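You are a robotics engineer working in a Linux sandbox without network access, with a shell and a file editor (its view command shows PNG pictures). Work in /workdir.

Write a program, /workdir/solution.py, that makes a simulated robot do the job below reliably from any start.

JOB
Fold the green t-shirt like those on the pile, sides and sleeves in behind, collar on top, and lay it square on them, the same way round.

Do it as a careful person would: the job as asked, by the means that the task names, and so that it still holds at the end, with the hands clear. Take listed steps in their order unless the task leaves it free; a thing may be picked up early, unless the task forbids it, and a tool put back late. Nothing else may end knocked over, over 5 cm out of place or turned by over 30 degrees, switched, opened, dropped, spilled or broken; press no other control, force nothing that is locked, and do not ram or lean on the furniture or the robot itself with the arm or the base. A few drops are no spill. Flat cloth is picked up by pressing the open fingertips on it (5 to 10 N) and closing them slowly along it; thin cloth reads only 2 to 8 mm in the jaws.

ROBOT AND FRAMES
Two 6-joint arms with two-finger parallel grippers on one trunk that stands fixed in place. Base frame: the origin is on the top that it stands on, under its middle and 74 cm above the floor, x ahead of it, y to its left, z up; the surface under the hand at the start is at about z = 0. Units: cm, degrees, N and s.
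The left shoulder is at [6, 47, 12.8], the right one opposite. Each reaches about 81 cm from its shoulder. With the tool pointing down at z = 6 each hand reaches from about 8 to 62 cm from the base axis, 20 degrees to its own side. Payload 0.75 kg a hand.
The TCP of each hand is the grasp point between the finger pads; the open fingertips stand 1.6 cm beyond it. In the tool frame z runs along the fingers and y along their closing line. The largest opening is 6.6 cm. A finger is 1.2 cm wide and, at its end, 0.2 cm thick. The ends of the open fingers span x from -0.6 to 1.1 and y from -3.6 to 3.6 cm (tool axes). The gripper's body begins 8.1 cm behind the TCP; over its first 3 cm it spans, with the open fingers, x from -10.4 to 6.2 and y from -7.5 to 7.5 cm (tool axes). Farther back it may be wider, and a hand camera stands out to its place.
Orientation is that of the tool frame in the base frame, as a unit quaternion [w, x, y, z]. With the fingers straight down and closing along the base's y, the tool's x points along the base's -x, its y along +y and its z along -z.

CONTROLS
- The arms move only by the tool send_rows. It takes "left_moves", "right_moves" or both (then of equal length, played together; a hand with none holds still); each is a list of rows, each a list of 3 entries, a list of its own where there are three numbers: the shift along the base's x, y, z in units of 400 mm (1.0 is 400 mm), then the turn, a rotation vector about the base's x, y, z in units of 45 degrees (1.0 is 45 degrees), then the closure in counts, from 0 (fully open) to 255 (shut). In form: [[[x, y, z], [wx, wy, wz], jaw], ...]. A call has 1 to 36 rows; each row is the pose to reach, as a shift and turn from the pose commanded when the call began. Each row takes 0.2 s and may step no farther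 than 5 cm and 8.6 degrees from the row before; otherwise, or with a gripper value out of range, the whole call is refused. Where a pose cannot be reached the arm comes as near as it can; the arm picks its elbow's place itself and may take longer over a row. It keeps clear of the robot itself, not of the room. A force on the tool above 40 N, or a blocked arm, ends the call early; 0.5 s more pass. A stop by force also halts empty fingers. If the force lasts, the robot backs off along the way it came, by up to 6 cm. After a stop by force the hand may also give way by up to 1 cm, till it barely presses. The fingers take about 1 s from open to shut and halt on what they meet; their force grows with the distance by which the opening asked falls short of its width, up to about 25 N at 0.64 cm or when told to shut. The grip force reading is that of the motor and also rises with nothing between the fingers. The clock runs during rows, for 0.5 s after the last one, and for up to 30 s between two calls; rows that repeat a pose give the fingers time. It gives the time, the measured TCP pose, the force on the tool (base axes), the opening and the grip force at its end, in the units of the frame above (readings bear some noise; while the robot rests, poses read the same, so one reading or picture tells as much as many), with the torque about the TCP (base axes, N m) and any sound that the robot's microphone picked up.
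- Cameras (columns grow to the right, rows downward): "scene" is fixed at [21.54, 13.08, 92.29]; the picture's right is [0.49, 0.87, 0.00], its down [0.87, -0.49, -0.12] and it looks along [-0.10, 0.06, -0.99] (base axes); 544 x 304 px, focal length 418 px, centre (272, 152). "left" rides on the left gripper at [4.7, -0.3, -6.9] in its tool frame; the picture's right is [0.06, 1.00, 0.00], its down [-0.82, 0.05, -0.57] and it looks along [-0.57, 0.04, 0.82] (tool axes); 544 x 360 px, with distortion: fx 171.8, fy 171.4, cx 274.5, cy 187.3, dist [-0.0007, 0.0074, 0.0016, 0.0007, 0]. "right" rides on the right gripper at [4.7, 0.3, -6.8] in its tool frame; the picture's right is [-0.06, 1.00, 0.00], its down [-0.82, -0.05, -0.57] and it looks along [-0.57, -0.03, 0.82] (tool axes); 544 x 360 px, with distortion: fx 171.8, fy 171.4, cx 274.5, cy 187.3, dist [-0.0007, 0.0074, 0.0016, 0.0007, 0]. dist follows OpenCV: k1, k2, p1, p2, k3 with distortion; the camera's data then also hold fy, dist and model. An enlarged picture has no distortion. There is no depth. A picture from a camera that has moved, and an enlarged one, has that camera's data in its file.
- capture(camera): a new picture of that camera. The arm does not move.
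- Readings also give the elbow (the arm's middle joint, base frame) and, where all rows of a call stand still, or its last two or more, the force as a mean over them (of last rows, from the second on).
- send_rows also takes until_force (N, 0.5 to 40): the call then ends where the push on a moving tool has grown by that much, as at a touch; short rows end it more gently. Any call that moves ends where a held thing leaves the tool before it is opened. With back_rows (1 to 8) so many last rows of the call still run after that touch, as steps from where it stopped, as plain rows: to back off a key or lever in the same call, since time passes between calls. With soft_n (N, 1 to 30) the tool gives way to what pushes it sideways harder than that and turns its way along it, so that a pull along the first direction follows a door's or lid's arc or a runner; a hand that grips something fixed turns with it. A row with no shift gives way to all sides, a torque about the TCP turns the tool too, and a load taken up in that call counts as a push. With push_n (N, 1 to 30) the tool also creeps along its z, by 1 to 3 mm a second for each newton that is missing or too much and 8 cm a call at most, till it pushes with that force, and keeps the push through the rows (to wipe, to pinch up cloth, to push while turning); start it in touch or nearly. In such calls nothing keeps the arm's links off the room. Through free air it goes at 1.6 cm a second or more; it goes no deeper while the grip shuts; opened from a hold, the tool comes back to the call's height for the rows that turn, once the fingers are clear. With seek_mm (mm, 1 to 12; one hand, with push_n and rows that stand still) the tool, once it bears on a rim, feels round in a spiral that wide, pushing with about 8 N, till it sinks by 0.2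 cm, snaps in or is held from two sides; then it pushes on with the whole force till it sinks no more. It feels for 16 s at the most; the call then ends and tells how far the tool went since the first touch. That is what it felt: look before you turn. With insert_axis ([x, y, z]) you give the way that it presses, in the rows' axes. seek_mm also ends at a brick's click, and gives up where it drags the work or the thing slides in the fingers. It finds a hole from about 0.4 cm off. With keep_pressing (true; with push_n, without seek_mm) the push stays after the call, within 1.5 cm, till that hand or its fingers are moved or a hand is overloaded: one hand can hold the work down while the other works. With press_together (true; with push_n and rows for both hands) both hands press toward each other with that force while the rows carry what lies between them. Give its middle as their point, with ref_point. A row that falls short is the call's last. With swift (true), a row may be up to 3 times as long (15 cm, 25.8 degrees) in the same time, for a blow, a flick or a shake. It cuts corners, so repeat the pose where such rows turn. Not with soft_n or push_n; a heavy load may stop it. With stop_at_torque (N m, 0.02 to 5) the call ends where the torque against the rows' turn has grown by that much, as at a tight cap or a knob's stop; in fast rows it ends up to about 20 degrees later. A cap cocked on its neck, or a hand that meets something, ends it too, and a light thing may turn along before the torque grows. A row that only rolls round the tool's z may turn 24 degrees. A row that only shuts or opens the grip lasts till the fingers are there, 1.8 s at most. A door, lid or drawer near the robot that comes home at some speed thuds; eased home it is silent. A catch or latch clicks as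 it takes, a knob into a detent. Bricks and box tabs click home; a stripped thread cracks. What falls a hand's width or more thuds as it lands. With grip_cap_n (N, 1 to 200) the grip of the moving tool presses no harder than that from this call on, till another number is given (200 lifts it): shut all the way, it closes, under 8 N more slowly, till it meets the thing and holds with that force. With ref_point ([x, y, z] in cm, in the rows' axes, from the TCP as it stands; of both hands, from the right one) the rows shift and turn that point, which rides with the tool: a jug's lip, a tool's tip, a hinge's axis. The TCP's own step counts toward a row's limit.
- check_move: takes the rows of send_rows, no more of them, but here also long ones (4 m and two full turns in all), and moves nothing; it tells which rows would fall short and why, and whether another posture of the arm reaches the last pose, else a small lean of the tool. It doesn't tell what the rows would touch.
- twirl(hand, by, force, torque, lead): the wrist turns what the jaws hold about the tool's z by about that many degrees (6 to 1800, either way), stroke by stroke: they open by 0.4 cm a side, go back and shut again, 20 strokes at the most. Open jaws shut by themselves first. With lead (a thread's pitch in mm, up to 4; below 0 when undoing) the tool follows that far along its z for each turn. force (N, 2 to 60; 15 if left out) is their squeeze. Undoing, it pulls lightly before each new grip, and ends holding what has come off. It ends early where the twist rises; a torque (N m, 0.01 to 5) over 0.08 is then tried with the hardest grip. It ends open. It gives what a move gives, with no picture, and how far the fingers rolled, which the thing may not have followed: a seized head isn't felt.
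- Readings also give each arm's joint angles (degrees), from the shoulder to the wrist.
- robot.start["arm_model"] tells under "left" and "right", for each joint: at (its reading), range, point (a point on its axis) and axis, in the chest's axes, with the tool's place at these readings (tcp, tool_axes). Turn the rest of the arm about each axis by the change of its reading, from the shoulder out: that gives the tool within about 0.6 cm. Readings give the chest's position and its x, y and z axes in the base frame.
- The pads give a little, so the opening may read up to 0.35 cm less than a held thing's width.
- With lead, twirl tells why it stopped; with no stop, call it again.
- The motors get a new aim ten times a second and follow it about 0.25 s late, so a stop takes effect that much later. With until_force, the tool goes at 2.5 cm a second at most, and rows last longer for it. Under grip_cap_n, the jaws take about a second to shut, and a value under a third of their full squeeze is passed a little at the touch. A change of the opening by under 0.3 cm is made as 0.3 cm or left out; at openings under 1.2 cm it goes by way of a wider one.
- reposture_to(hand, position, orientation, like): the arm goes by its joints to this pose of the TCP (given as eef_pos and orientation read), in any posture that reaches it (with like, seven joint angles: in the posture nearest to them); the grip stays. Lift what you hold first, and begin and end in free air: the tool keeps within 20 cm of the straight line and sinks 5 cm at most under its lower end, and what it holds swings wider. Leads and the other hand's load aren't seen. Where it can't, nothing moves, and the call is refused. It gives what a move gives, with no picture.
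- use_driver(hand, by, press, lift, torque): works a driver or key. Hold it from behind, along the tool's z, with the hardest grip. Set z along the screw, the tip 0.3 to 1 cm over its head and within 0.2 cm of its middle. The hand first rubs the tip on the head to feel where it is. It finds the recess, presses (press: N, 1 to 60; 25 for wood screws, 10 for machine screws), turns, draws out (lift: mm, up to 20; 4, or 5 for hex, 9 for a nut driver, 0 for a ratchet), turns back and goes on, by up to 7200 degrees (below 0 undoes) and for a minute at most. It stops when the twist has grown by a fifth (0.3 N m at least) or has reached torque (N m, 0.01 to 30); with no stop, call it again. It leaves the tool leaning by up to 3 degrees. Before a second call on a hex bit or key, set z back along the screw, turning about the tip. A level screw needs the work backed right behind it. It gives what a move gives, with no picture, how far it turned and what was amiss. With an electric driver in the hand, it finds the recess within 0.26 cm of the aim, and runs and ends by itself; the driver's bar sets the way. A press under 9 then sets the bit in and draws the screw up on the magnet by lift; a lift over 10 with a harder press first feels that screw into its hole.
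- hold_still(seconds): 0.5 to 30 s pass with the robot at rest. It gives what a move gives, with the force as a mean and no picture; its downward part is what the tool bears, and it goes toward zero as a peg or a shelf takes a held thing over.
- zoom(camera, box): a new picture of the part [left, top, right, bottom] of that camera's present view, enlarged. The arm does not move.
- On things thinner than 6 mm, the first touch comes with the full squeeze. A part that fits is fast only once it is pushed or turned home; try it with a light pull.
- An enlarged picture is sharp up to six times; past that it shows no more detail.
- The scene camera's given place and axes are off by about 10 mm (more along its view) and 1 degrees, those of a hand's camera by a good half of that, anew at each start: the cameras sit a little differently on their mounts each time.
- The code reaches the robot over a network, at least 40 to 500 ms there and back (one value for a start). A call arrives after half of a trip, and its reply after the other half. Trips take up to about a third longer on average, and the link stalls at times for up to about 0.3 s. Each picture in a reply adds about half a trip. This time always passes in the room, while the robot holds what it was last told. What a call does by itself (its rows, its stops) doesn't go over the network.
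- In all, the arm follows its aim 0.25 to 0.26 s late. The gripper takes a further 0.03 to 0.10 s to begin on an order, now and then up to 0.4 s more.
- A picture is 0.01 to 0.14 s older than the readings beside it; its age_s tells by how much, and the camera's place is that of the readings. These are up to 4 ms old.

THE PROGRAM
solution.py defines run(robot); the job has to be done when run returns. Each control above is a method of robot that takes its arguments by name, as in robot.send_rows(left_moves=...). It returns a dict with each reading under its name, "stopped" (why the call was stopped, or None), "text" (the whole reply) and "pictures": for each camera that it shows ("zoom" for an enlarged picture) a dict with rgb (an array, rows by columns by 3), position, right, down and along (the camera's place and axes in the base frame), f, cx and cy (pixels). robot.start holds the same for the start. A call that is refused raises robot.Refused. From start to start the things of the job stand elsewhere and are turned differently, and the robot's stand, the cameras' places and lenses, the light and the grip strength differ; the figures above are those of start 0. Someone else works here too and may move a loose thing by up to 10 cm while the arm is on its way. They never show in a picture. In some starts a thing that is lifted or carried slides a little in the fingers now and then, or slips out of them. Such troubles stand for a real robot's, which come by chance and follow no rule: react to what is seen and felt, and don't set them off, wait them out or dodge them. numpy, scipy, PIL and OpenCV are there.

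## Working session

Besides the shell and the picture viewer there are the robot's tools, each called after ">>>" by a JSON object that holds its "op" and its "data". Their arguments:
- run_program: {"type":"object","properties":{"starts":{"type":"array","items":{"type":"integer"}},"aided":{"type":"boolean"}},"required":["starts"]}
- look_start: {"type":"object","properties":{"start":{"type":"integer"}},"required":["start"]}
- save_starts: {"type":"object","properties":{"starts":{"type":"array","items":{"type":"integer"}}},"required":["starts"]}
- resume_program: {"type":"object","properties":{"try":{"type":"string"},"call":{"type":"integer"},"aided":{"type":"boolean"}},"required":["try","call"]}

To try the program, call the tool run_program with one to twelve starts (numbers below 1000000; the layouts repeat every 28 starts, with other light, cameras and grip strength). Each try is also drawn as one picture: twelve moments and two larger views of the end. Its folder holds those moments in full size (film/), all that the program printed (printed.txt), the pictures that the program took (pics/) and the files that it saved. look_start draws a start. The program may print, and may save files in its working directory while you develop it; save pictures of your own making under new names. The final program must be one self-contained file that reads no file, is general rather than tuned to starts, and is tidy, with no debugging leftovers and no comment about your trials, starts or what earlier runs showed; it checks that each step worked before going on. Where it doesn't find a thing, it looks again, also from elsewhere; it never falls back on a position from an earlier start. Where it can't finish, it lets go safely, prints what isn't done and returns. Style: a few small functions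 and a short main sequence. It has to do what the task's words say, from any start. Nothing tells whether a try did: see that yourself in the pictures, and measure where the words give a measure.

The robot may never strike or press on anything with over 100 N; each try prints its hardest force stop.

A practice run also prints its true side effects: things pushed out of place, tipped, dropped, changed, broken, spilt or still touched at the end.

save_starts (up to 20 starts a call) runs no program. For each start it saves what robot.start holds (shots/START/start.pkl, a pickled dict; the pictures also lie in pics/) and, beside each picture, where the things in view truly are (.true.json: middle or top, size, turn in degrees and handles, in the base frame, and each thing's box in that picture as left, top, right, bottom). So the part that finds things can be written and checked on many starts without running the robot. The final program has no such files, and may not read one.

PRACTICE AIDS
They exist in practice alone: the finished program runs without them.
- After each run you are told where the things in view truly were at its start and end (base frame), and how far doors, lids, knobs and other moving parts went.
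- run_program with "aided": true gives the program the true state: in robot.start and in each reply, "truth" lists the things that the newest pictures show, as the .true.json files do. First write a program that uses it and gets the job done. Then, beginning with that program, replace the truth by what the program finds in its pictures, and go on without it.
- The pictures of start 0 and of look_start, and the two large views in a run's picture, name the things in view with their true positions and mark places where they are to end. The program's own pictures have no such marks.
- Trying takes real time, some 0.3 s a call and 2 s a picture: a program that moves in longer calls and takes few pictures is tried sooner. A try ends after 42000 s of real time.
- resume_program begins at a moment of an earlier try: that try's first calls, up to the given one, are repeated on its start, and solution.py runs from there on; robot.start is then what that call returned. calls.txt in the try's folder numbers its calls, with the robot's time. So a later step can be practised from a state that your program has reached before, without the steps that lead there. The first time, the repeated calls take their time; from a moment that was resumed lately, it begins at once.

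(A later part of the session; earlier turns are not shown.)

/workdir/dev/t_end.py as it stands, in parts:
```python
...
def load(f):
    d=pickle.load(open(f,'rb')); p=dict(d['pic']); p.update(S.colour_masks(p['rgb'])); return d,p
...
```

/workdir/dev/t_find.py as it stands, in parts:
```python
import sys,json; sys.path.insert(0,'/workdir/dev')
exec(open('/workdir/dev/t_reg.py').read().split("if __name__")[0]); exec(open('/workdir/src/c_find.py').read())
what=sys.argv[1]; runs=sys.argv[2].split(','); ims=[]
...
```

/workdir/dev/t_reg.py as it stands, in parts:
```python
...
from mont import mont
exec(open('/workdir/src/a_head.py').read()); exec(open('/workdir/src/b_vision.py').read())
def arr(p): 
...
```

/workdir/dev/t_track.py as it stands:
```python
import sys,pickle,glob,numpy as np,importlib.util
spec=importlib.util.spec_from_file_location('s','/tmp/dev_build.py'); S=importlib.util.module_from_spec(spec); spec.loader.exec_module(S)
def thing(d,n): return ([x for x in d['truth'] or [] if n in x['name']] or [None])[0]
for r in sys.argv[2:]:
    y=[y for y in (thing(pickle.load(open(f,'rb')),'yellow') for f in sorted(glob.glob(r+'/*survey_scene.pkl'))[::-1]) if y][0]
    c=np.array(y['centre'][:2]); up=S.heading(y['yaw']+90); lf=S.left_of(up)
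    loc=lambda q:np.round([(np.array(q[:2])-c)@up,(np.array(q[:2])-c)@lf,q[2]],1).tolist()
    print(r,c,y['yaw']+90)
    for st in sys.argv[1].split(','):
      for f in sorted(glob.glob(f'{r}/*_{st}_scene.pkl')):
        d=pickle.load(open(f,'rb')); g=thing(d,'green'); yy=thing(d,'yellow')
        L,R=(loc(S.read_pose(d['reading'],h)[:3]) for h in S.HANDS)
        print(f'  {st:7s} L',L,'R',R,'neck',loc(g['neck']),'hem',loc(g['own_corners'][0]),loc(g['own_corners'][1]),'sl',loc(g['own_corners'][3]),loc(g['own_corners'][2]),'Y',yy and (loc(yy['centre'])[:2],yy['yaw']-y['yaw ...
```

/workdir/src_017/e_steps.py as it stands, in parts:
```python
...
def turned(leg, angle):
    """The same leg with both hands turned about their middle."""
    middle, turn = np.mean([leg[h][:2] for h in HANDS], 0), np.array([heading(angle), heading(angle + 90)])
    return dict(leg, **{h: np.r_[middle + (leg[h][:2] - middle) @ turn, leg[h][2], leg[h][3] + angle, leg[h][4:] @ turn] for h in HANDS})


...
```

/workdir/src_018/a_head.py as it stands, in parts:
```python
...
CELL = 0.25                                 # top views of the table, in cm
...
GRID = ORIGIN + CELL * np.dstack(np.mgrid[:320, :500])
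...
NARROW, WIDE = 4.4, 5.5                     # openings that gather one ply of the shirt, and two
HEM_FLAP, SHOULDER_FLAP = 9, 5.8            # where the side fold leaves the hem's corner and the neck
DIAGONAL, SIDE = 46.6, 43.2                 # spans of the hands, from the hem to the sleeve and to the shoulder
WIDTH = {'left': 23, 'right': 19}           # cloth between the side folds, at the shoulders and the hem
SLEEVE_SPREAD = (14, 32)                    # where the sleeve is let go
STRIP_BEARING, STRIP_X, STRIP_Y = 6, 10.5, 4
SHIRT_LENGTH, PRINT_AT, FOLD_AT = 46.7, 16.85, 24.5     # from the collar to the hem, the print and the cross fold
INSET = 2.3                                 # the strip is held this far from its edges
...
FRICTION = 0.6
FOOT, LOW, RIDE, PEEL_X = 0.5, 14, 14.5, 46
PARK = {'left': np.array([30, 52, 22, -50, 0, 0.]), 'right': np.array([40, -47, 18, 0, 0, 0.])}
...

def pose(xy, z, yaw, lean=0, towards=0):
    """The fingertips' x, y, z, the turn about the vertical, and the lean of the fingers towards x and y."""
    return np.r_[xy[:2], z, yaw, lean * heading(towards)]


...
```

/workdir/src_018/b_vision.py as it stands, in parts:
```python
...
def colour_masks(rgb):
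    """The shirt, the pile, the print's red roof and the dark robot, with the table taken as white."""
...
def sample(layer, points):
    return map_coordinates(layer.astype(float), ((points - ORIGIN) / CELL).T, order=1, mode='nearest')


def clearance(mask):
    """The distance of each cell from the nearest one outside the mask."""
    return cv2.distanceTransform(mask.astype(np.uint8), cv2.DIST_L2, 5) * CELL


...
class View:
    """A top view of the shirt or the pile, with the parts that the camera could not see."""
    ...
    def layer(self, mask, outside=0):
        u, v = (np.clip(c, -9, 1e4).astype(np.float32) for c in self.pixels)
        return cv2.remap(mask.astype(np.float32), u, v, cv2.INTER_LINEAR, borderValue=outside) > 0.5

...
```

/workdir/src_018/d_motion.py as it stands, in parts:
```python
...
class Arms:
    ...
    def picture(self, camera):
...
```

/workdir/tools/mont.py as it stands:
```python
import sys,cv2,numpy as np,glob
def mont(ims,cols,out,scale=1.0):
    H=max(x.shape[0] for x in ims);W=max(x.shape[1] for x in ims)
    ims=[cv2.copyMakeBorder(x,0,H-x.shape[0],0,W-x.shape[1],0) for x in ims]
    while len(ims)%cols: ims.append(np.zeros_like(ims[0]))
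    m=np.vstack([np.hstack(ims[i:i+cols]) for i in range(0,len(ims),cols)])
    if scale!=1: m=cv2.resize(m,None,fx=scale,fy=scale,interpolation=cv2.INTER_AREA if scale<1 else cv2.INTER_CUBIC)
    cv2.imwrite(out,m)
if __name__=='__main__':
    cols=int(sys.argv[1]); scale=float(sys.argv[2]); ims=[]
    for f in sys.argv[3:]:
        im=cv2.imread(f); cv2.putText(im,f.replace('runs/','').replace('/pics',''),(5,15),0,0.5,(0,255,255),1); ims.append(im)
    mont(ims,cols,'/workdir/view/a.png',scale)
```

```bash
cd /workdir; grep -h 'carry' runs/017_start{1,3,12}/log.txt | sed -E 's/F=\[[^]]*\]//g; s/, /,/g' | cut -c1-230; grep -h START runs/017_start*/log.txt; python3 dev/t_end.py view/c.png 5 end runs/017_start{1,2,3,5,6,9,12,13,22}
```

```text
#68 layonpile.carry rows=9 t=123.0 real=117/3942 | l [44.8,23.6,15.8,-80.7,4.5,-27.6] err=[-0.3,0.0,-0.8,-0.3,-0.9,0.7]  w=0.65 | r [46.7,13.2,16.3,99.3,14.5,50.6] err=[-0.5,-0.2,-2.1,-0.1,-1.1,-2.1]  w=0.74
#69 layonpile.carry rows=4 t=124.6 real=63/4005 | l [42.8,23.3,16.3,-80.7,4.5,-27.6] err=[0.3,0.3,-0.8,0.1,-0.8,0.7]  w=0.65 | r [44.8,12.9,16.8,99.3,11.2,48.0] err=[0.7,0.0,-0.9,-0.4,0.4,-0.3]  w=0.74
#71 layonpile.carry rows=8 t=127.5 real=85/4099 | l [31.0,21.4,12.1,-80.7,4.5,-27.6] err=[-0.1,0.2,0.2,0.1,-0.2,0.4]  w=0.65 | r [32.9,10.9,12.6,99.3,-2.1,31.4] err=[-0.0,-0.1,-0.3,-0.0,-0.0,-0.3]  w=0.74
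#73 layonpile.carry rows=13 t=131.4 real=141/4250 | l [18.3,-13.8,12.0,-87.7,-6.5,-40.9] err=[-0.2,0.3,0.1,0.3,1.0,0.3]  w=0.65 | r [21.3,-24.1,12.0,94.2,-30.3,-1.0] err=[0.6,0.2,1.4,-0.2,0.6,1.3]  w=0.72
#75 layonpile.carry rows=7 t=134.1 real=96/4357 | l [3.3,-18.2,17.1,-88.3,-10.4,-43.4] err=[0.4,-0.4,-0.2,0.2,1.0,0.5]  w=0.62 | r [6.3,-28.5,17.1,93.4,-32.9,-3.4] err=[0.0,-0.0,1.2,-0.2,0.9,0.5]  w=0.72
#77 layonpile.carry rows=10 t=137.4 real=130/4500 | l [-5.6,-20.8,5.6,-104.4,-35.5,-27.1] err=[0.5,0.1,-0.1,1.1,0.1,-0.5]  w=0.62 | r [-2.6,-31.1,5.6,68.6,-36.0,8.4] err=[-0.3,-0.4,0.8,-0.4,0.7,0.5]  w=0.72
#78 layonpile.carry rows=4 t=139.0 real=71/4572 | l [-5.6,-20.8,5.6,-104.0,-35.5,-27.1] err=[0.3,-0.2,-0.1,0.3,1.0,-0.2]  w=0.62 | r [-2.6,-31.1,5.6,67.7,-35.9,7.7] err=[-0.1,-0.1,0.2,0.4,-0.5,-0.5]  w=0.72
#66 layonpile.carry rows=9 t=128.6 real=121/4241 | l [44.6,23.0,16.8,-81.6,4.1,-27.7] err=[-0.4,0.3,-0.9,-0.1,-0.8,0.6]  w=0.68 | r [47.0,11.1,17.5,98.4,12.8,48.0] err=[0.0,-0.3,-3.1,-0.7,-1.6,-2.9]  w=0.6
#67 layonpile.carry rows=3 t=130.0 real=51/4292 | l [42.7,22.7,17.3,-81.6,4.1,-27.7] err=[0.4,0.0,-0.6,0.2,-1.0,0.6]  w=0.68 | r [45.0,10.8,18.0,98.4,9.8,45.6] err=[0.2,0.1,-0.7,-0.2,0.1,-0.2]  w=0.6
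#69 layonpile.carry rows=7 t=132.9 real=88/4389 | l [30.8,21.0,15.6,-81.6,4.1,-27.7] err=[0.3,-0.3,0.4,-0.2,0.2,0.6]  w=0.68 | r [33.2,9.1,16.3,98.4,-4.1,27.7] err=[0.2,0.0,2.7,0.7,1.1,1.9]  w=0.6
#71 layonpile.carry rows=16 t=137.5 real=145/4543 | l [26.5,-18.5,15.0,-101.2,-7.4,-41.7] err=[0.0,0.2,-0.1,0.3,0.7,0.9]  w=0.66 | r [26.6,-30.6,15.0,80.8,-22.0,-0.3] err=[0.4,0.3,2.8,0.5,1.3,1.8]  w=0.58
#73 layonpile.carry rows=6 t=140.0 real=71/4625 | l [13.4,-18.7,19.1,-101.2,-9.0,-38.3] err=[0.1,-0.5,-1.8,0.2,0.3,1.5]  w=0.66 | r [13.6,-30.8,19.1,80.8,-22.0,-0.3] err=[-0.1,-0.3,1.6,0.5,1.2,0.5]  w=0.58
#75 layonpile.carry rows=8 t=142.9 real=102/4739 | l [1.8,-18.9,5.6,-102.4,-14.0,-34.7] err=[0.4,-0.1,1.2,-0.2,0.9,-0.9]  w=0.68 | r [2.0,-31.0,5.6,79.5,-26.9,1.4] err=[0.0,-0.1,1.5,0.2,1.7,1.2]  w=0.58
#76 layonpile.carry rows=1 t=143.9 real=63/4802 | l [1.8,-18.9,5.6,-102.4,-13.8,-33.6] err=[0.3,-0.0,0.7,0.1,0.2,-1.2]  w=0.68 | r [2.0,-31.0,5.6,79.4,-27.2,2.0] err=[-0.2,0.2,0.4,0.3,0.0,0.3]  w=0.58
#66 layonpile.carry rows=9 t=128.9 real=106/4141 | l [44.1,23.4,16.4,-80.5,4.6,-27.6] err=[-0.6,0.2,-1.1,-0.1,-1.2,0.7]  w=0.7 | r [47.5,11.8,16.8,99.5,13.9,49.4] err=[-0.0,-0.2,-2.3,-0.0,-1.1,-2.5]  w=0.7
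#67 layonpile.carry rows=4 t=130.5 real=57/4198 | l [42.1,23.1,16.9,-80.5,4.6,-27.6] err=[0.5,0.1,-0.5,0.2,-0.6,0.3]  w=0.7 | r [45.5,11.5,17.3,99.5,10.7,47.0] err=[0.3,0.0,-1.3,-0.5,-0.1,-0.8]  w=0.7
#69 layonpile.carry rows=8 t=133.6 real=85/4296 | l [30.3,21.1,13.1,-80.5,4.6,-27.6] err=[0.2,-0.0,0.3,-0.2,0.2,0.2]  w=0.7 | r [33.7,9.5,13.6,99.5,-4.6,27.6] err=[0.1,0.0,0.2,-0.2,0.0,0.4]  w=0.7
#71 layonpile.carry rows=13 t=137.6 real=126/4431 | l [31.6,-12.2,13.0,-84.8,2.5,-38.9] err=[0.2,0.2,-0.2,0.1,0.6,0.5]  w=0.7 | r [35.3,-23.7,13.0,97.2,-21.8,-5.8] err=[0.1,0.5,1.6,0.1,-0.0,1.7]  w=0.68
#73 layonpile.carry rows=6 t=140.2 real=75/4518 | l [19.2,-16.1,19.1,-84.7,2.1,-38.2] err=[0.1,-0.2,-1.7,-0.2,0.3,1.8]  w=0.7 | r [22.8,-27.6,19.1,97.3,-21.4,-6.5] err=[0.0,-0.0,1.5,0.2,0.4,0.6]  w=0.68
#75 layonpile.carry rows=8 t=143.3 real=106/4635 | l [8.1,-19.6,5.6,-84.8,2.5,-38.4] err=[0.5,-0.1,1.2,-0.2,0.9,-0.7]  w=0.7 | r [11.7,-31.1,5.6,97.2,-21.8,-6.4] err=[-0.1,-0.3,1.5,0.1,0.5,1.1]  w=0.68
#76 layonpile.carry rows=1 t=144.4 real=49/4684 | l [8.1,-19.6,5.6,-84.7,2.1,-38.2] err=[0.1,-0.0,0.5,0.1,0.4,-0.8]  w=0.7 | r [11.7,-31.1,5.6,97.3,-21.4,-6.5] err=[-0.1,-0.1,0.5,0.3,0.5,0.3]  w=0.68
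START 1 {'FOOT': 0.5, 'LOW': 12, 'RIDE': 13, 'FOLD_AT': 25.3, 'HEM_FLAP': 9.5, 'DIAGONAL': 46.3, 'WIDTH': {'left': 23.8, 'right': 17}}
START 12 {'FOOT': 1.5, 'LOW': 13, 'HEM_FLAP': 9.5, 'DIAGONAL': 46.3, 'WIDTH': {'left': 23.8, 'right': 17}}
START 13 {'FOOT': 4, 'HEM_FLAP': 9.5, 'DIAGONAL': 46.3, 'WIDTH': {'left': 23.8, 'right': 17}}
START 14 {'FOOT': 0.5, 'STEER': 30, 'FOLD_AT': 25.3}
START 2 {'FOOT': 0.5}
START 22 {'FOOT': 0.5, 'STEER': 45, 'HEM_FLAP': 9.5, 'DIAGONAL': 46.3, 'WIDTH': {'left': 23.8, 'right': 17}}
START 27 {'FOOT': 1, 'RIDE': 16.5}
START 3 {'FOOT': -0.5, 'HEM_FLAP': 9.5, 'DIAGONAL': 46.3, 'WIDTH': {'left': 23.8, 'right': 17}}
START 5 {'FOOT': 4, 'STEER': 45}
START 6 {'FOOT': 4, 'LOW': 16, 'STEER': 60, 'HEM_FLAP': 9.5, 'DIAGONAL': 46.3, 'WIDTH': {'left': 23.8, 'right': 17}}
START 8 {'FOOT': 0.5, 'LOW': 16.5, 'HEM_FLAP': 9.5, 'DIAGONAL': 46.3, 'WIDTH': {'left': 23.8, 'right': 17}}
START 9 {'FOOT': 1.5, 'STEER': 45}
017/1 end corners [[10.2, 10.8], [-12.7, 8.0], [-13.3, -8.7], [11.2, -11.3]] neck [12.1  0.5] top 8.0 pile moved [0. 0.] 0.0
017/2 end corners [[13.0, 10.9], [-8.8, 6.4], [-5.5, -13.5], [15.6, -12.7]] neck [15.3 -0.6] top 7.1 pile moved [-4.8  0. ] -14.0
017/3 end corners [[-12.7, 9.4], [-13.5, -10.1], [8.9, -12.9], [8.9, 11.0]] neck [11.  -1.7] top 7.5 pile moved [0. 0.] 0.0
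017/5 end corners [[11.1, 6.4], [-10.8, 9.8], [-15.0, -9.6], [6.6, -14.2]] neck [10.5 -3.7] top 8.6 pile moved [0. 0.] 0.0
017/6 end corners [[-10.9, 9.6], [-11.4, -10.4], [10.3, -14.0], [11.5, 9.1]] neck [12.2 -1.9] top 8.1 pile moved [-0.5  0.2] 0.0
017/9 end corners [[-11.4, 9.5], [-11.7, -11.3], [7.5, -15.4], [11.0, 9.4]] neck [11.5 -2.1] top 7.9 pile moved [-0.1  0. ] 0.0
017/12 end corners [[11.4, 8.3], [-11.4, 9.3], [-12.6, -10.4], [8.7, -13.2]] neck [11.7 -3.5] top 7.7 pile moved [0. 0.] 0.0
017/13 end corners [[12.1, 7.4], [-11.2, 8.8], [-12.8, -9.5], [7.2, -15.3]] neck [12.2 -4. ] top 8.4 pile moved [0. 0.] 0.0
017/22 end corners [[-7.2, 10.2], [-10.5, -9.5], [8.6, -14.2], [14.4, 7.8]] neck [12.4 -4. ] top 8.4 pile moved [0. 0.] 0.0
```

```bash
cd /workdir; python3 dev/t_flaps.py lifted,flipped,front,ride,placed runs/017_start{5,13,6,22,2}; python3 dev/t_track.py lifted,flipped runs/017_start{1,5,13,6,22,2} | cut -c1-70
```

```text
runs/017_start5
  strip    neck   0.0 | slA -11.0  -6.8 z 0.1 | slB  -8.1   1.0 z 0.5 | overlap   7.8 | hemA -46.3   4.2 hemB -45.5  -4.2 gap   8.4
  lifted   neck  -0.8 | slA -13.2  -4.7 z 0.7 | slB  -8.6   2.1 z 1.3 | overlap   6.8 | hemA -19.8   2.9 hemB -19.6  -5.5 gap   8.4
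  flipped  neck  -1.4 | slA -11.4  -5.1 z 1.4 | slB  -8.6   1.7 z 0.9 | overlap   6.8 | hemA -14.6   2.1 hemB -14.9  -5.6 gap   7.7
  front    neck  -4.7 | slA  -9.4  -2.9 z 2.2 | slB  -8.2   2.2 z 0.9 | overlap   5.0 | hemA -13.2   4.4 hemB -10.7  -3.5 gap   8.0
  ride     neck  -5.1 | slA  -8.4  -2.9 z 6.3 | slB  -5.7   2.2 z 5.9 | overlap   5.0 | hemA  -0.8   4.1 hemB  -5.8  -5.2 gap   9.3
  placed   neck  -3.0 | slA  -8.8  -4.1 z 4.7 | slB  -6.9   1.3 z 5.1 | overlap   5.4 | hemA  -2.5   4.1 hemB  -5.7  -6.2 gap  10.2
runs/017_start13
  strip    neck   0.0 | slA  -8.6  -4.4 z 0.1 | slB  -7.8   3.0 z 0.5 | overlap   7.4 | hemA -46.1   4.7 hemB -45.9  -4.7 gap   9.4
  lifted   neck  -2.5 | slA -11.2  -2.9 z 0.1 | slB  -8.3   3.8 z 0.6 | overlap   6.7 | hemA -18.2   7.4 hemB -19.1  -2.5 gap   9.9
  flipped  neck  -2.0 | slA -10.7  -3.1 z 0.1 | slB  -8.6   3.5 z 0.9 | overlap   6.6 | hemA -14.8   6.8 hemB -17.4  -2.7 gap   9.5
  front    neck  -3.8 | slA -11.0  -2.0 z 0.1 | slB  -8.4   1.9 z 1.1 | overlap   3.9 | hemA -14.4   8.4 hemB -14.7   3.7 gap   4.7
  ride     neck  -6.1 | slA  -5.9  -0.5 z 4.8 | slB  -3.0   1.7 z 5.1 | overlap   2.2 | hemA   0.2   8.7 hemB  -4.8   1.7 gap   7.0
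  placed   neck  -4.0 | slA  -7.2  -2.0 z 5.3 | slB  -5.8   1.0 z 5.7 | overlap   3.0 | hemA  -3.3   8.5 hemB  -6.3   0.3 gap   8.2
runs/017_start6
  strip    neck   0.0 | slA -10.2  -6.0 z 0.1 | slB  -6.8   1.7 z 0.6 | overlap   7.7 | hemA -45.5   1.8 hemB -44.3  -1.8 gap   3.6
  lifted   neck   0.3 | slA -12.4  -4.8 z 0.1 | slB  -7.6   2.2 z 0.6 | overlap   7.1 | hemA -18.2   1.3 hemB -17.4  -2.7 gap   4.0
  flipped  neck   1.5 | slA -12.5  -5.0 z 0.3 | slB  -7.7   2.1 z 0.8 | overlap   7.1 | hemA -16.8   1.2 hemB -16.1  -2.9 gap   4.1
  front    neck  -1.0 | slA  -8.7  -4.9 z 1.3 | slB  -6.6   0.9 z 0.3 | overlap   5.8 | hemA -13.6   3.3 hemB -10.2  -2.3 gap   5.6
  ride     neck  -3.0 | slA  -4.9  -4.0 z 6.1 | slB  -2.0   1.1 z 4.8 | overlap   5.1 | hemA  -0.2   3.9 hemB  -4.1  -3.0 gap   6.9
  placed   neck  -0.4 | slA  -7.4  -4.5 z 6.1 | slB  -4.2   0.2 z 4.9 | overlap   4.7 | hemA  -3.2   3.4 hemB  -5.6  -3.5 gap   6.9
runs/017_start22
  strip    neck   0.0 | slA  -9.5  -6.2 z 0.1 | slB  -8.7   2.3 z 0.5 | overlap   8.6 | hemA -45.0   3.0 hemB -46.6  -3.0 gap   6.1
  lifted   neck  -1.4 | slA -11.6  -4.2 z 0.1 | slB  -8.6   2.3 z 0.8 | overlap   6.5 | hemA -18.8   3.4 hemB -19.5  -2.8 gap   6.2
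  flipped  neck  -3.4 | slA  -8.7  -0.8 z 0.1 | slB  -7.8   0.1 z 0.2 | overlap   0.9 | hemA -12.2   4.0 hemB -13.1  -1.4 gap   5.4
  front    neck  -4.9 | slA  -8.6  -0.1 z 0.1 | slB  -8.4  -0.4 z 1.0 | overlap  -0.3 | hemA -12.6   6.1 hemB -11.0   1.4 gap   4.6
  ride     neck  -6.0 | slA  -2.8   0.1 z 4.4 | slB  -3.1  -0.1 z 6.2 | overlap  -0.2 | hemA   0.3   8.2 hemB  -2.3  -4.2 gap  12.4
  placed   neck  -4.5 | slA  -4.1  -0.9 z 5.9 | slB  -5.6  -1.0 z 6.5 | overlap  -0.1 | hemA   0.6   7.6 hemB  -2.7  -4.8 gap  12.4
runs/017_start2
  strip    neck   0.0 | slA  -9.5  -5.2 z 0.1 | slB  -6.9   1.6 z 0.5 | overlap   6.9 | hemA -45.9   2.2 hemB -44.9  -2.2 gap   4.3
  lifted   neck  -2.2 | slA -12.0  -2.0 z 0.4 | slB  -7.3   3.3 z 0.5 | overlap   5.3 | hemA -15.3   4.7 hemB -16.0   0.3 gap   4.3
  flipped  neck  -1.1 | slA  -7.3  -2.7 z 0.7 | slB  -6.5   0.3 z 0.4 | overlap   3.0 | hemA  -9.9   2.4 hemB  -9.0  -1.9 gap   4.4
  front    neck  -1.0 | slA  -7.4  -3.3 z 1.1 | slB  -6.7  -0.2 z 0.4 | overlap   3.1 | hemA -10.4   2.0 hemB  -8.6  -2.5 gap   4.6
  ride     neck  -6.7 | slA  -5.5  -0.5 z 3.6 | slB  -4.8   1.2 z 3.6 | overlap   1.7 | hemA  -1.8   4.6 hemB  -5.6  -1.0 gap   5.6
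  placed   neck  -3.6 | slA  -4.4  -1.9 z 5.4 | slB  -4.1  -0.1 z 5.5 | overlap   1.8 | hemA  -1.9   3.9 hemB  -4.1  -2.5 gap   6.4
runs/017_start1 [  6.1 -25.1] 13.0
  lifted  L [47.0, 39.2, 15.5] R [46.9, 28.1, 15.9] neck [55.5, 29.6, 
  flipped L [34.6, 39.9, 12.4] R [34.2, 29.0, 12.3] neck [50.1, 32.4, 
runs/017_start5 [ 17.  -21.8] 29.0
  lifted  L [45.6, 26.0, 15.7] R [41.1, 17.4, 14.4] neck [51.2, 16.8, 
  flipped L [34.3, 30.8, 16.1] R [30.2, 22.0, 16.3] neck [43.3, 19.8, 
runs/017_start13 [ 11.4 -22.2] 10.0
  lifted  L [39.1, 40.2, 14.7] R [39.4, 27.5, 14.0] neck [48.3, 31.5, 
  flipped L [26.9, 40.2, 15.2] R [27.2, 27.6, 14.0] neck [41.5, 32.3, 
runs/017_start6 [ 16.4 -23.8] -16.0
  lifted  L [13.0, 53.1, 15.3] R [17.5, 41.7, 13.3] neck [23.5, 50.9, 
  flipped L [2.2, 48.1, 16.9] R [6.7, 36.7, 15.1] neck [16.4, 48.7, 0.
runs/017_start22 [  4.8 -24.3] 0.0
  lifted  L [38.0, 47.6, 15.9] R [41.1, 34.1, 15.6] neck [48.2, 41.4, 
  flipped L [25.7, 46.0, 15.0] R [28.9, 32.4, 15.2] neck [41.0, 38.9, 
runs/017_start2 [ 13.8 -23. ] 10.0
  lifted  L [36.7, 40.1, 16.4] R [37.1, 29.1, 16.1] neck [44.5, 32.8, 
  flipped L [24.4, 40.5, 15.6] R [24.8, 29.4, 17.4] neck [37.3, 34.3, 
```

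```bash
cd /workdir; K=6 BOX=10,62,-12,40 python3 dev/t_seq.py view/a.png lifted,flipped runs/017_start{1,5,13,3}; python3 - <<'EOF'
import cv2
a=cv2.imread('/workdir/view/a.png'); print(a.shape)
EOF
K=6 BOX=10,62,-12,40 COLS=4 python3 dev/t_seq.py view/a.png lifted,flipped runs/017_start{1,5,13,3};  K=6 BOX=10,62,-12,40 COLS=4 python3 dev/t_seq.py view/b.png flipped runs/018_start{0,7,27,11}; python3 -c "
import cv2,numpy as np
cv2.imwrite('/workdir/view/a.png',np.vstack([cv2.imread('/workdir/view/a.png'),cv2.imread('/workdir/view/b.png')]))"
```

```text
(1248, 624, 3)
```

View /workdir/view/a.png

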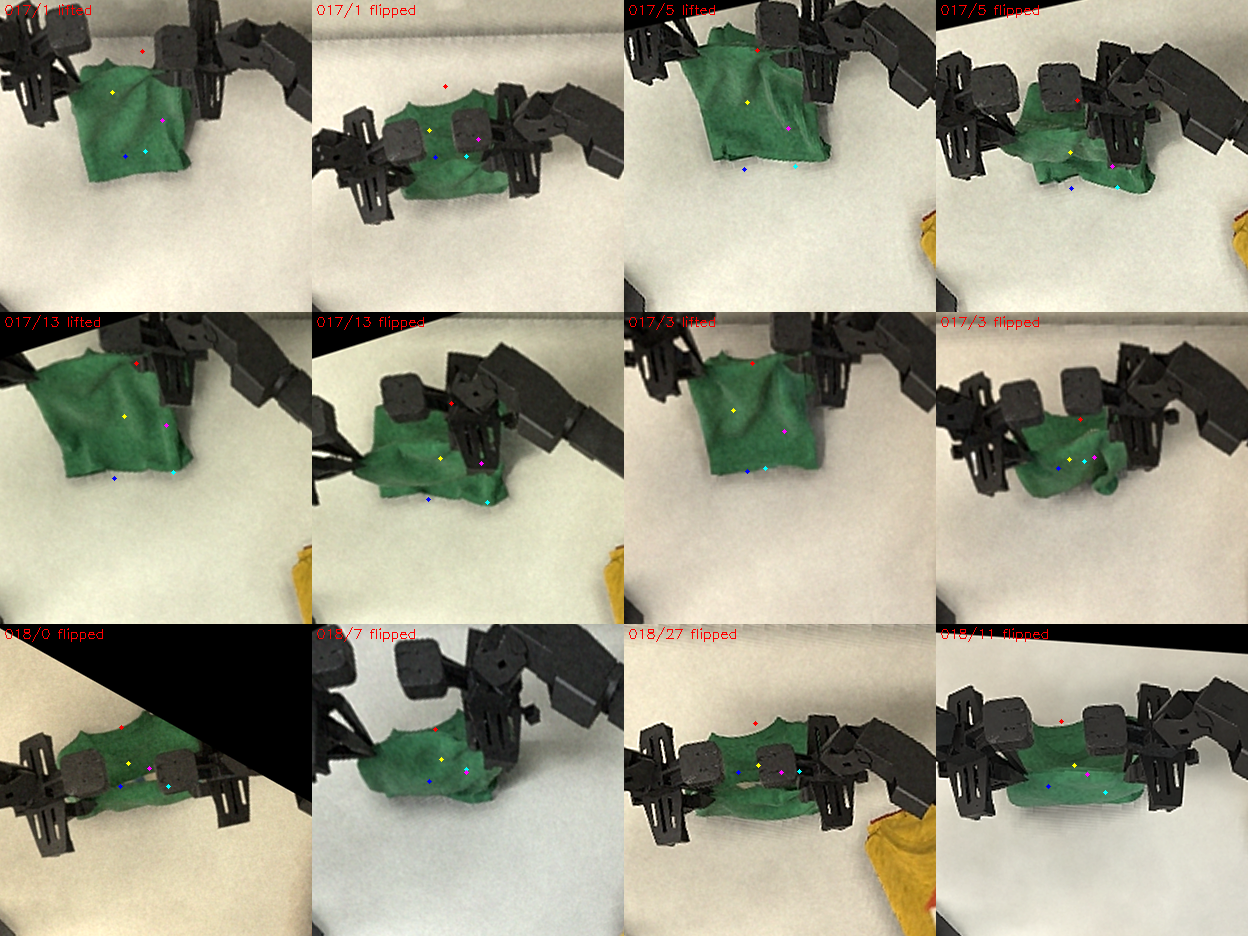

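```bash
cd /workdir; python3 - <<'EOF'
import pickle,glob,numpy as np
def thing(d,n): return ([x for x in d['truth'] or [] if n in x['name']] or [None])[0]
n=0
for r in sorted(glob.glob('runs/01[2-8]_start*')):
    fs=sorted(glob.glob(r+'/*.pkl')); ys=[];gs=[]
    for f in fs:
        if any(k in f for k in('lifted','flipped','front','edge','ride','placed','_end_')): break
        try: d=pickle.load(open(f,'rb'))
        except Exception: continue
        y=thing(d,'yellow'); g=thing(d,'green')
        if y: ys.append((f.split('/')[-1][:22],np.r_[y['centre'][:2],y['yaw']]))
        if g and d['reading']['left_gripper_width']>4 and len(gs)<6 and int(f.split('/')[-1][:3])<15: gs.append(np.array(g['centre'][:2]))
    n+=1
    for (a,p),(b,q) in zip(ys,ys[1:]):
        if abs(p-q).max()>1.01: print(r,a,b,(q-p).round(1))
    if gs and np.ptp(gs,axis=0).max()>1: print(r,'green',np.round(gs,1).tolist())
print(n)
EOF
```

```text
runs/012_start1 038_pinch.lineup_left. 047_layonpile.survey_s [ 0.1 -0.1 -2. ]
runs/013_start10 008_sidehang_scene.pkl 014_layonpile.survey_s [ 1.1 -0.2  6. ]
runs/015_start10 041_sidehang_scene.pkl 047_layonpile.survey_s [ 1.1 -1.1  5. ]
runs/016_start10 041_sidehang_scene.pkl 047_foldbyshoulders.su [ 1.4 -0.5 10. ]
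runs/018_start10 059_sidehang_scene.pkl 064_foldlengthwise.sur [ 1.  -1.2  7. ]
68
```

```bash
cd /workdir; python3 - <<'EOF'
import re
def sub(f,a,b):
    s=open(f).read(); assert s.count(a)==1,(f,a,s.count(a)); open(f,'w').write(s.replace(a,b))
A,B,C,D,E=('src/'+n for n in('a_head.py','b_vision.py','c_find.py','d_motion.py','e_steps.py'))
sub(A,"HEM_FLAP, SHOULDER_FLAP = 9, 5.8 ","HEM_FLAP, SHOULDER_FLAP = 9, 5.0 ")
sub(A,"WIDTH = {'left': 23, 'right': 19}  ","WIDTH = {'left': 21.7, 'right': 19}")
sub(A,"46.7, 16.85, 24.5","46.7, 16.85, 24.7")
sub(A,"FOOT, LOW, RIDE, PEEL_X = 0.5, 14, 14.5, 46","FOOT, LOW, RIDE, PEEL_X, FLIP_FIRST = 2.5, 13.5, 11.5, 46, True")
sub(A,"def pose(xy,","""def turned(v, angle):
    return np.cos(np.radians(angle)) * v + np.sin(np.radians(angle)) * v[..., ::-1] * [-1, 1]


def pose(xy,""")
s=open(C).read()
s+='''

def find_push(before, view, centre):
    """By how much the top of the pile has shifted, and turned about a centre, between two views of one camera."""
    def top(v):
        return v.coloured & ~v.layer(v.picture['roof'])

    def bare(v):
        return clearance(~v.hidden & ~v.layer(v.picture['shirt'])) > 1

    def misfit(push):
        places = centre + turned(edge - centre - push[:2], -push[2])
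        off = np.where(sample(known, places) > 0.5, sample(distance, places) / 0.4, 0.5)
        return np.r_[off / np.sqrt(1 + off ** 2), push / [3, 3, 10]]

    solid = cv2.morphologyEx(top(view).astype(np.uint8), cv2.MORPH_OPEN, np.ones((3, 3)))
    edge = GRID[(solid > 0) & (clearance(solid) < 1.1 * CELL) & bare(view)]
    known, old = bare(before), top(before)
    distance = cv2.GaussianBlur(clearance(~old) - clearance(old) + CELL * old, (0, 0), 1)
    if len(edge) * CELL < 15:
        return np.zeros(3)
    guesses = [np.array([x, y, angle], float) for x in range(-10, 11) for y in range(-10, 11) for angle in (-14, -7, 0, 7, 14)]
    guess = min(guesses, key=lambda push: np.sum(misfit(push) ** 2))
    fit = least_squares(misfit, guess + 0.01, x_scale=[1, 1, 4], diff_step=None)
    find_push.last = len(edge) * CELL, np.mean(abs(fit.fun[:-3]) < 0.7), np.mean(abs(misfit(np.zeros(3))[:-3]) < 0.7) #DBG
    return fit.x if np.mean(abs(fit.fun[:-3]) < 0.7) > 0.7 else np.zeros(3)
'''
open(C,'w').write(s)
EOF
./build.sh dev /tmp/dev_build.py; cat > dev/t_push.py <<'EOF'
import sys,pickle,glob,time,numpy as np,importlib.util
spec=importlib.util.spec_from_file_location('s','/tmp/dev_build.py'); S=importlib.util.module_from_spec(spec); spec.loader.exec_module(S)
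def thing(d,n): return ([x for x in d['truth'] or [] if n in x['name']] or [None])[0]
def load(f):
    d=pickle.load(open(f,'rb')); p=dict(d['pic']); p.update(S.colour_masks(p['rgb'])); return d,S.View(p,'pile',3.5)
for r in sys.argv[2:]:
    fs=[f for f in sorted(glob.glob(r+'/*survey_scene.pkl')) if 'layonpile' in f]
    if not fs: continue
    d0,v0=load(fs[-1]); y0=thing(d0,'yellow'); c=S.GRID[v0.patch].mean(0); out=r[5:].ljust(12)
    for st in sys.argv[1].split(','):
      for f in sorted(glob.glob(f'{r}/*_{st}_scene.pkl')):
        d,v=load(f); y=thing(d,'yellow'); S.find_push.last=(0,0,0); t=time.time(); m=S.find_push(v0,v,c); t=time.time()-t
        tr=np.r_[np.subtract(y['centre'][:2],y0['centre'][:2]),y['yaw']-y0['yaw']].round(1).tolist() if y and y0 else None
        out+=f" | {st} {m.round(1).tolist()} {np.round(S.find_push.last,2).tolist()} T{tr}".replace(', ',' ')
    print(out,round(t,1))
EOF
python3 dev/t_push.py front,ride runs/018_start{0,7,27,36,9,11,10,14} runs/017_start{1,2,3,5,6,9,12,13,22}
```

```text
1027 /tmp/dev_build.py
018_start0   | front [-0.0 -0.0 -0.0] [79.5 1.0 1.0] T[0.0 0.0 0.0] | ride [0.0 0.0 0.2] [33.25 1.0 1.0] T[0.0 0.0 0.0] 0.4
018_start7   | front [-0.0 -0.0 -0.0] [70.0 1.0 1.0] T[0.0 0.0 0.0] | ride [0.0 0.0 0.1] [44.25 0.99 0.99] T[0.0 0.0 0.0] 0.4
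018_start27  | front [-0.0 -0.0 -0.1] [96.5 1.0 1.0] T[0.0 0.0 0.0] | ride [0.0 -0.0 -0.2] [36.25 0.99 0.99] T[0.0 0.0 0.0] 0.4
018_start36  | front [-0.0 -0.0 -0.0] [88.25 1.0 1.0] T[0.0 0.0 0.0] | ride [-2.8 -0.1 -7.7] [49.25 0.98 0.18] T[-2.7 -0.1 -8.0] 0.4
018_start9   | front [-0.0 -0.0 -0.0] [84.75 1.0 1.0] T[0.0 0.0 0.0] | ride [-0.0 0.0 -0.1] [48.5 1.0 1.0] T[0.0 0.0 0.0] 0.4
018_start11  | front [-0.0 -0.0 -0.0] [89.75 1.0 1.0] T[0.0 0.0 0.0] | ride [-0.0 -0.0 -0.1] [33.25 1.0 1.0] T[0.0 0.0 0.0] 0.4
018_start10  | front [0.0 -0.0 -0.0] [88.5 1.0 1.0] T[0.0 0.0 0.0] | ride [0.0 0.0 0.0] [50.75 1.0 1.0] T[0.0 0.0 0.0] 0.7
018_start14  | front [-0.0 -0.7 -7.4] [83.25 0.99 0.58] T[0.0 -0.8 -8.0] | ride [0.0 -0.6 -6.8] [48.5 1.0 0.68] T[0.0 -0.8 -8.0] 0.4
017_start1   | front [-0.0 0.0 -0.0] [81.75 1.0 1.0] T[0.0 0.0 0.0] | ride [0.0 -0.0 -0.2] [35.25 1.0 1.0] T[0.0 0.0 0.0] 0.4
017_start2   | front [-0.0 -0.0 0.0] [87.75 1.0 1.0] T[0.0 0.0 0.0] | ride [-4.8 -0.0 -13.4] [50.75 1.0 0.12] T[-4.8 0.0 -13.0] 0.4
017_start3   | front [-0.0 -0.0 -0.1] [66.75 1.0 1.0] T[0.0 0.0 0.0] | ride [-0.0 -0.0 -0.1] [44.25 0.96 0.96] T[0.0 0.0 0.0] 0.4
017_start5   | front [-0.0 0.0 0.0] [81.25 1.0 1.0] T[0.0 0.0 0.0] | ride [-0.0 0.0 0.0] [44.75 1.0 1.0] T[0.0 0.0 0.0] 0.4
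017_start6   | front [0.0 0.0 0.0] [92.75 1.0 1.0] T[0.0 0.0 0.0] | ride [-0.0 0.0 0.0] [61.0 0.99 0.99] T[0.0 0.0 0.0] 0.4
017_start9   | front [0.0 -0.0 0.0] [89.0 1.0 1.0] T[0.0 0.0 0.0] | ride [-0.0 -0.0 -0.0] [64.75 1.0 1.0] T[0.0 0.0 0.0] 0.4
017_start12  | front [0.0 0.0 -0.0] [99.25 1.0 1.0] T[0.0 0.0 0.0] | ride [-0.0 0.0 0.1] [62.75 0.99 0.99] T[0.0 0.0 0.0] 0.4
017_start13  | front [-0.0 -0.0 -0.0] [70.0 1.0 1.0] T[0.0 0.0 0.0] | ride [-0.0 -0.0 0.0] [51.0 1.0 1.0] T[0.0 0.0 0.0] 0.4
017_start22  | front [-0.0 -0.0 -0.0] [82.75 1.0 1.0] T[0.0 0.0 0.0] | ride [-1.6 -0.7 -8.6] [63.5 1.0 0.38] T[-1.5 -0.8 -9.0] 0.4
```

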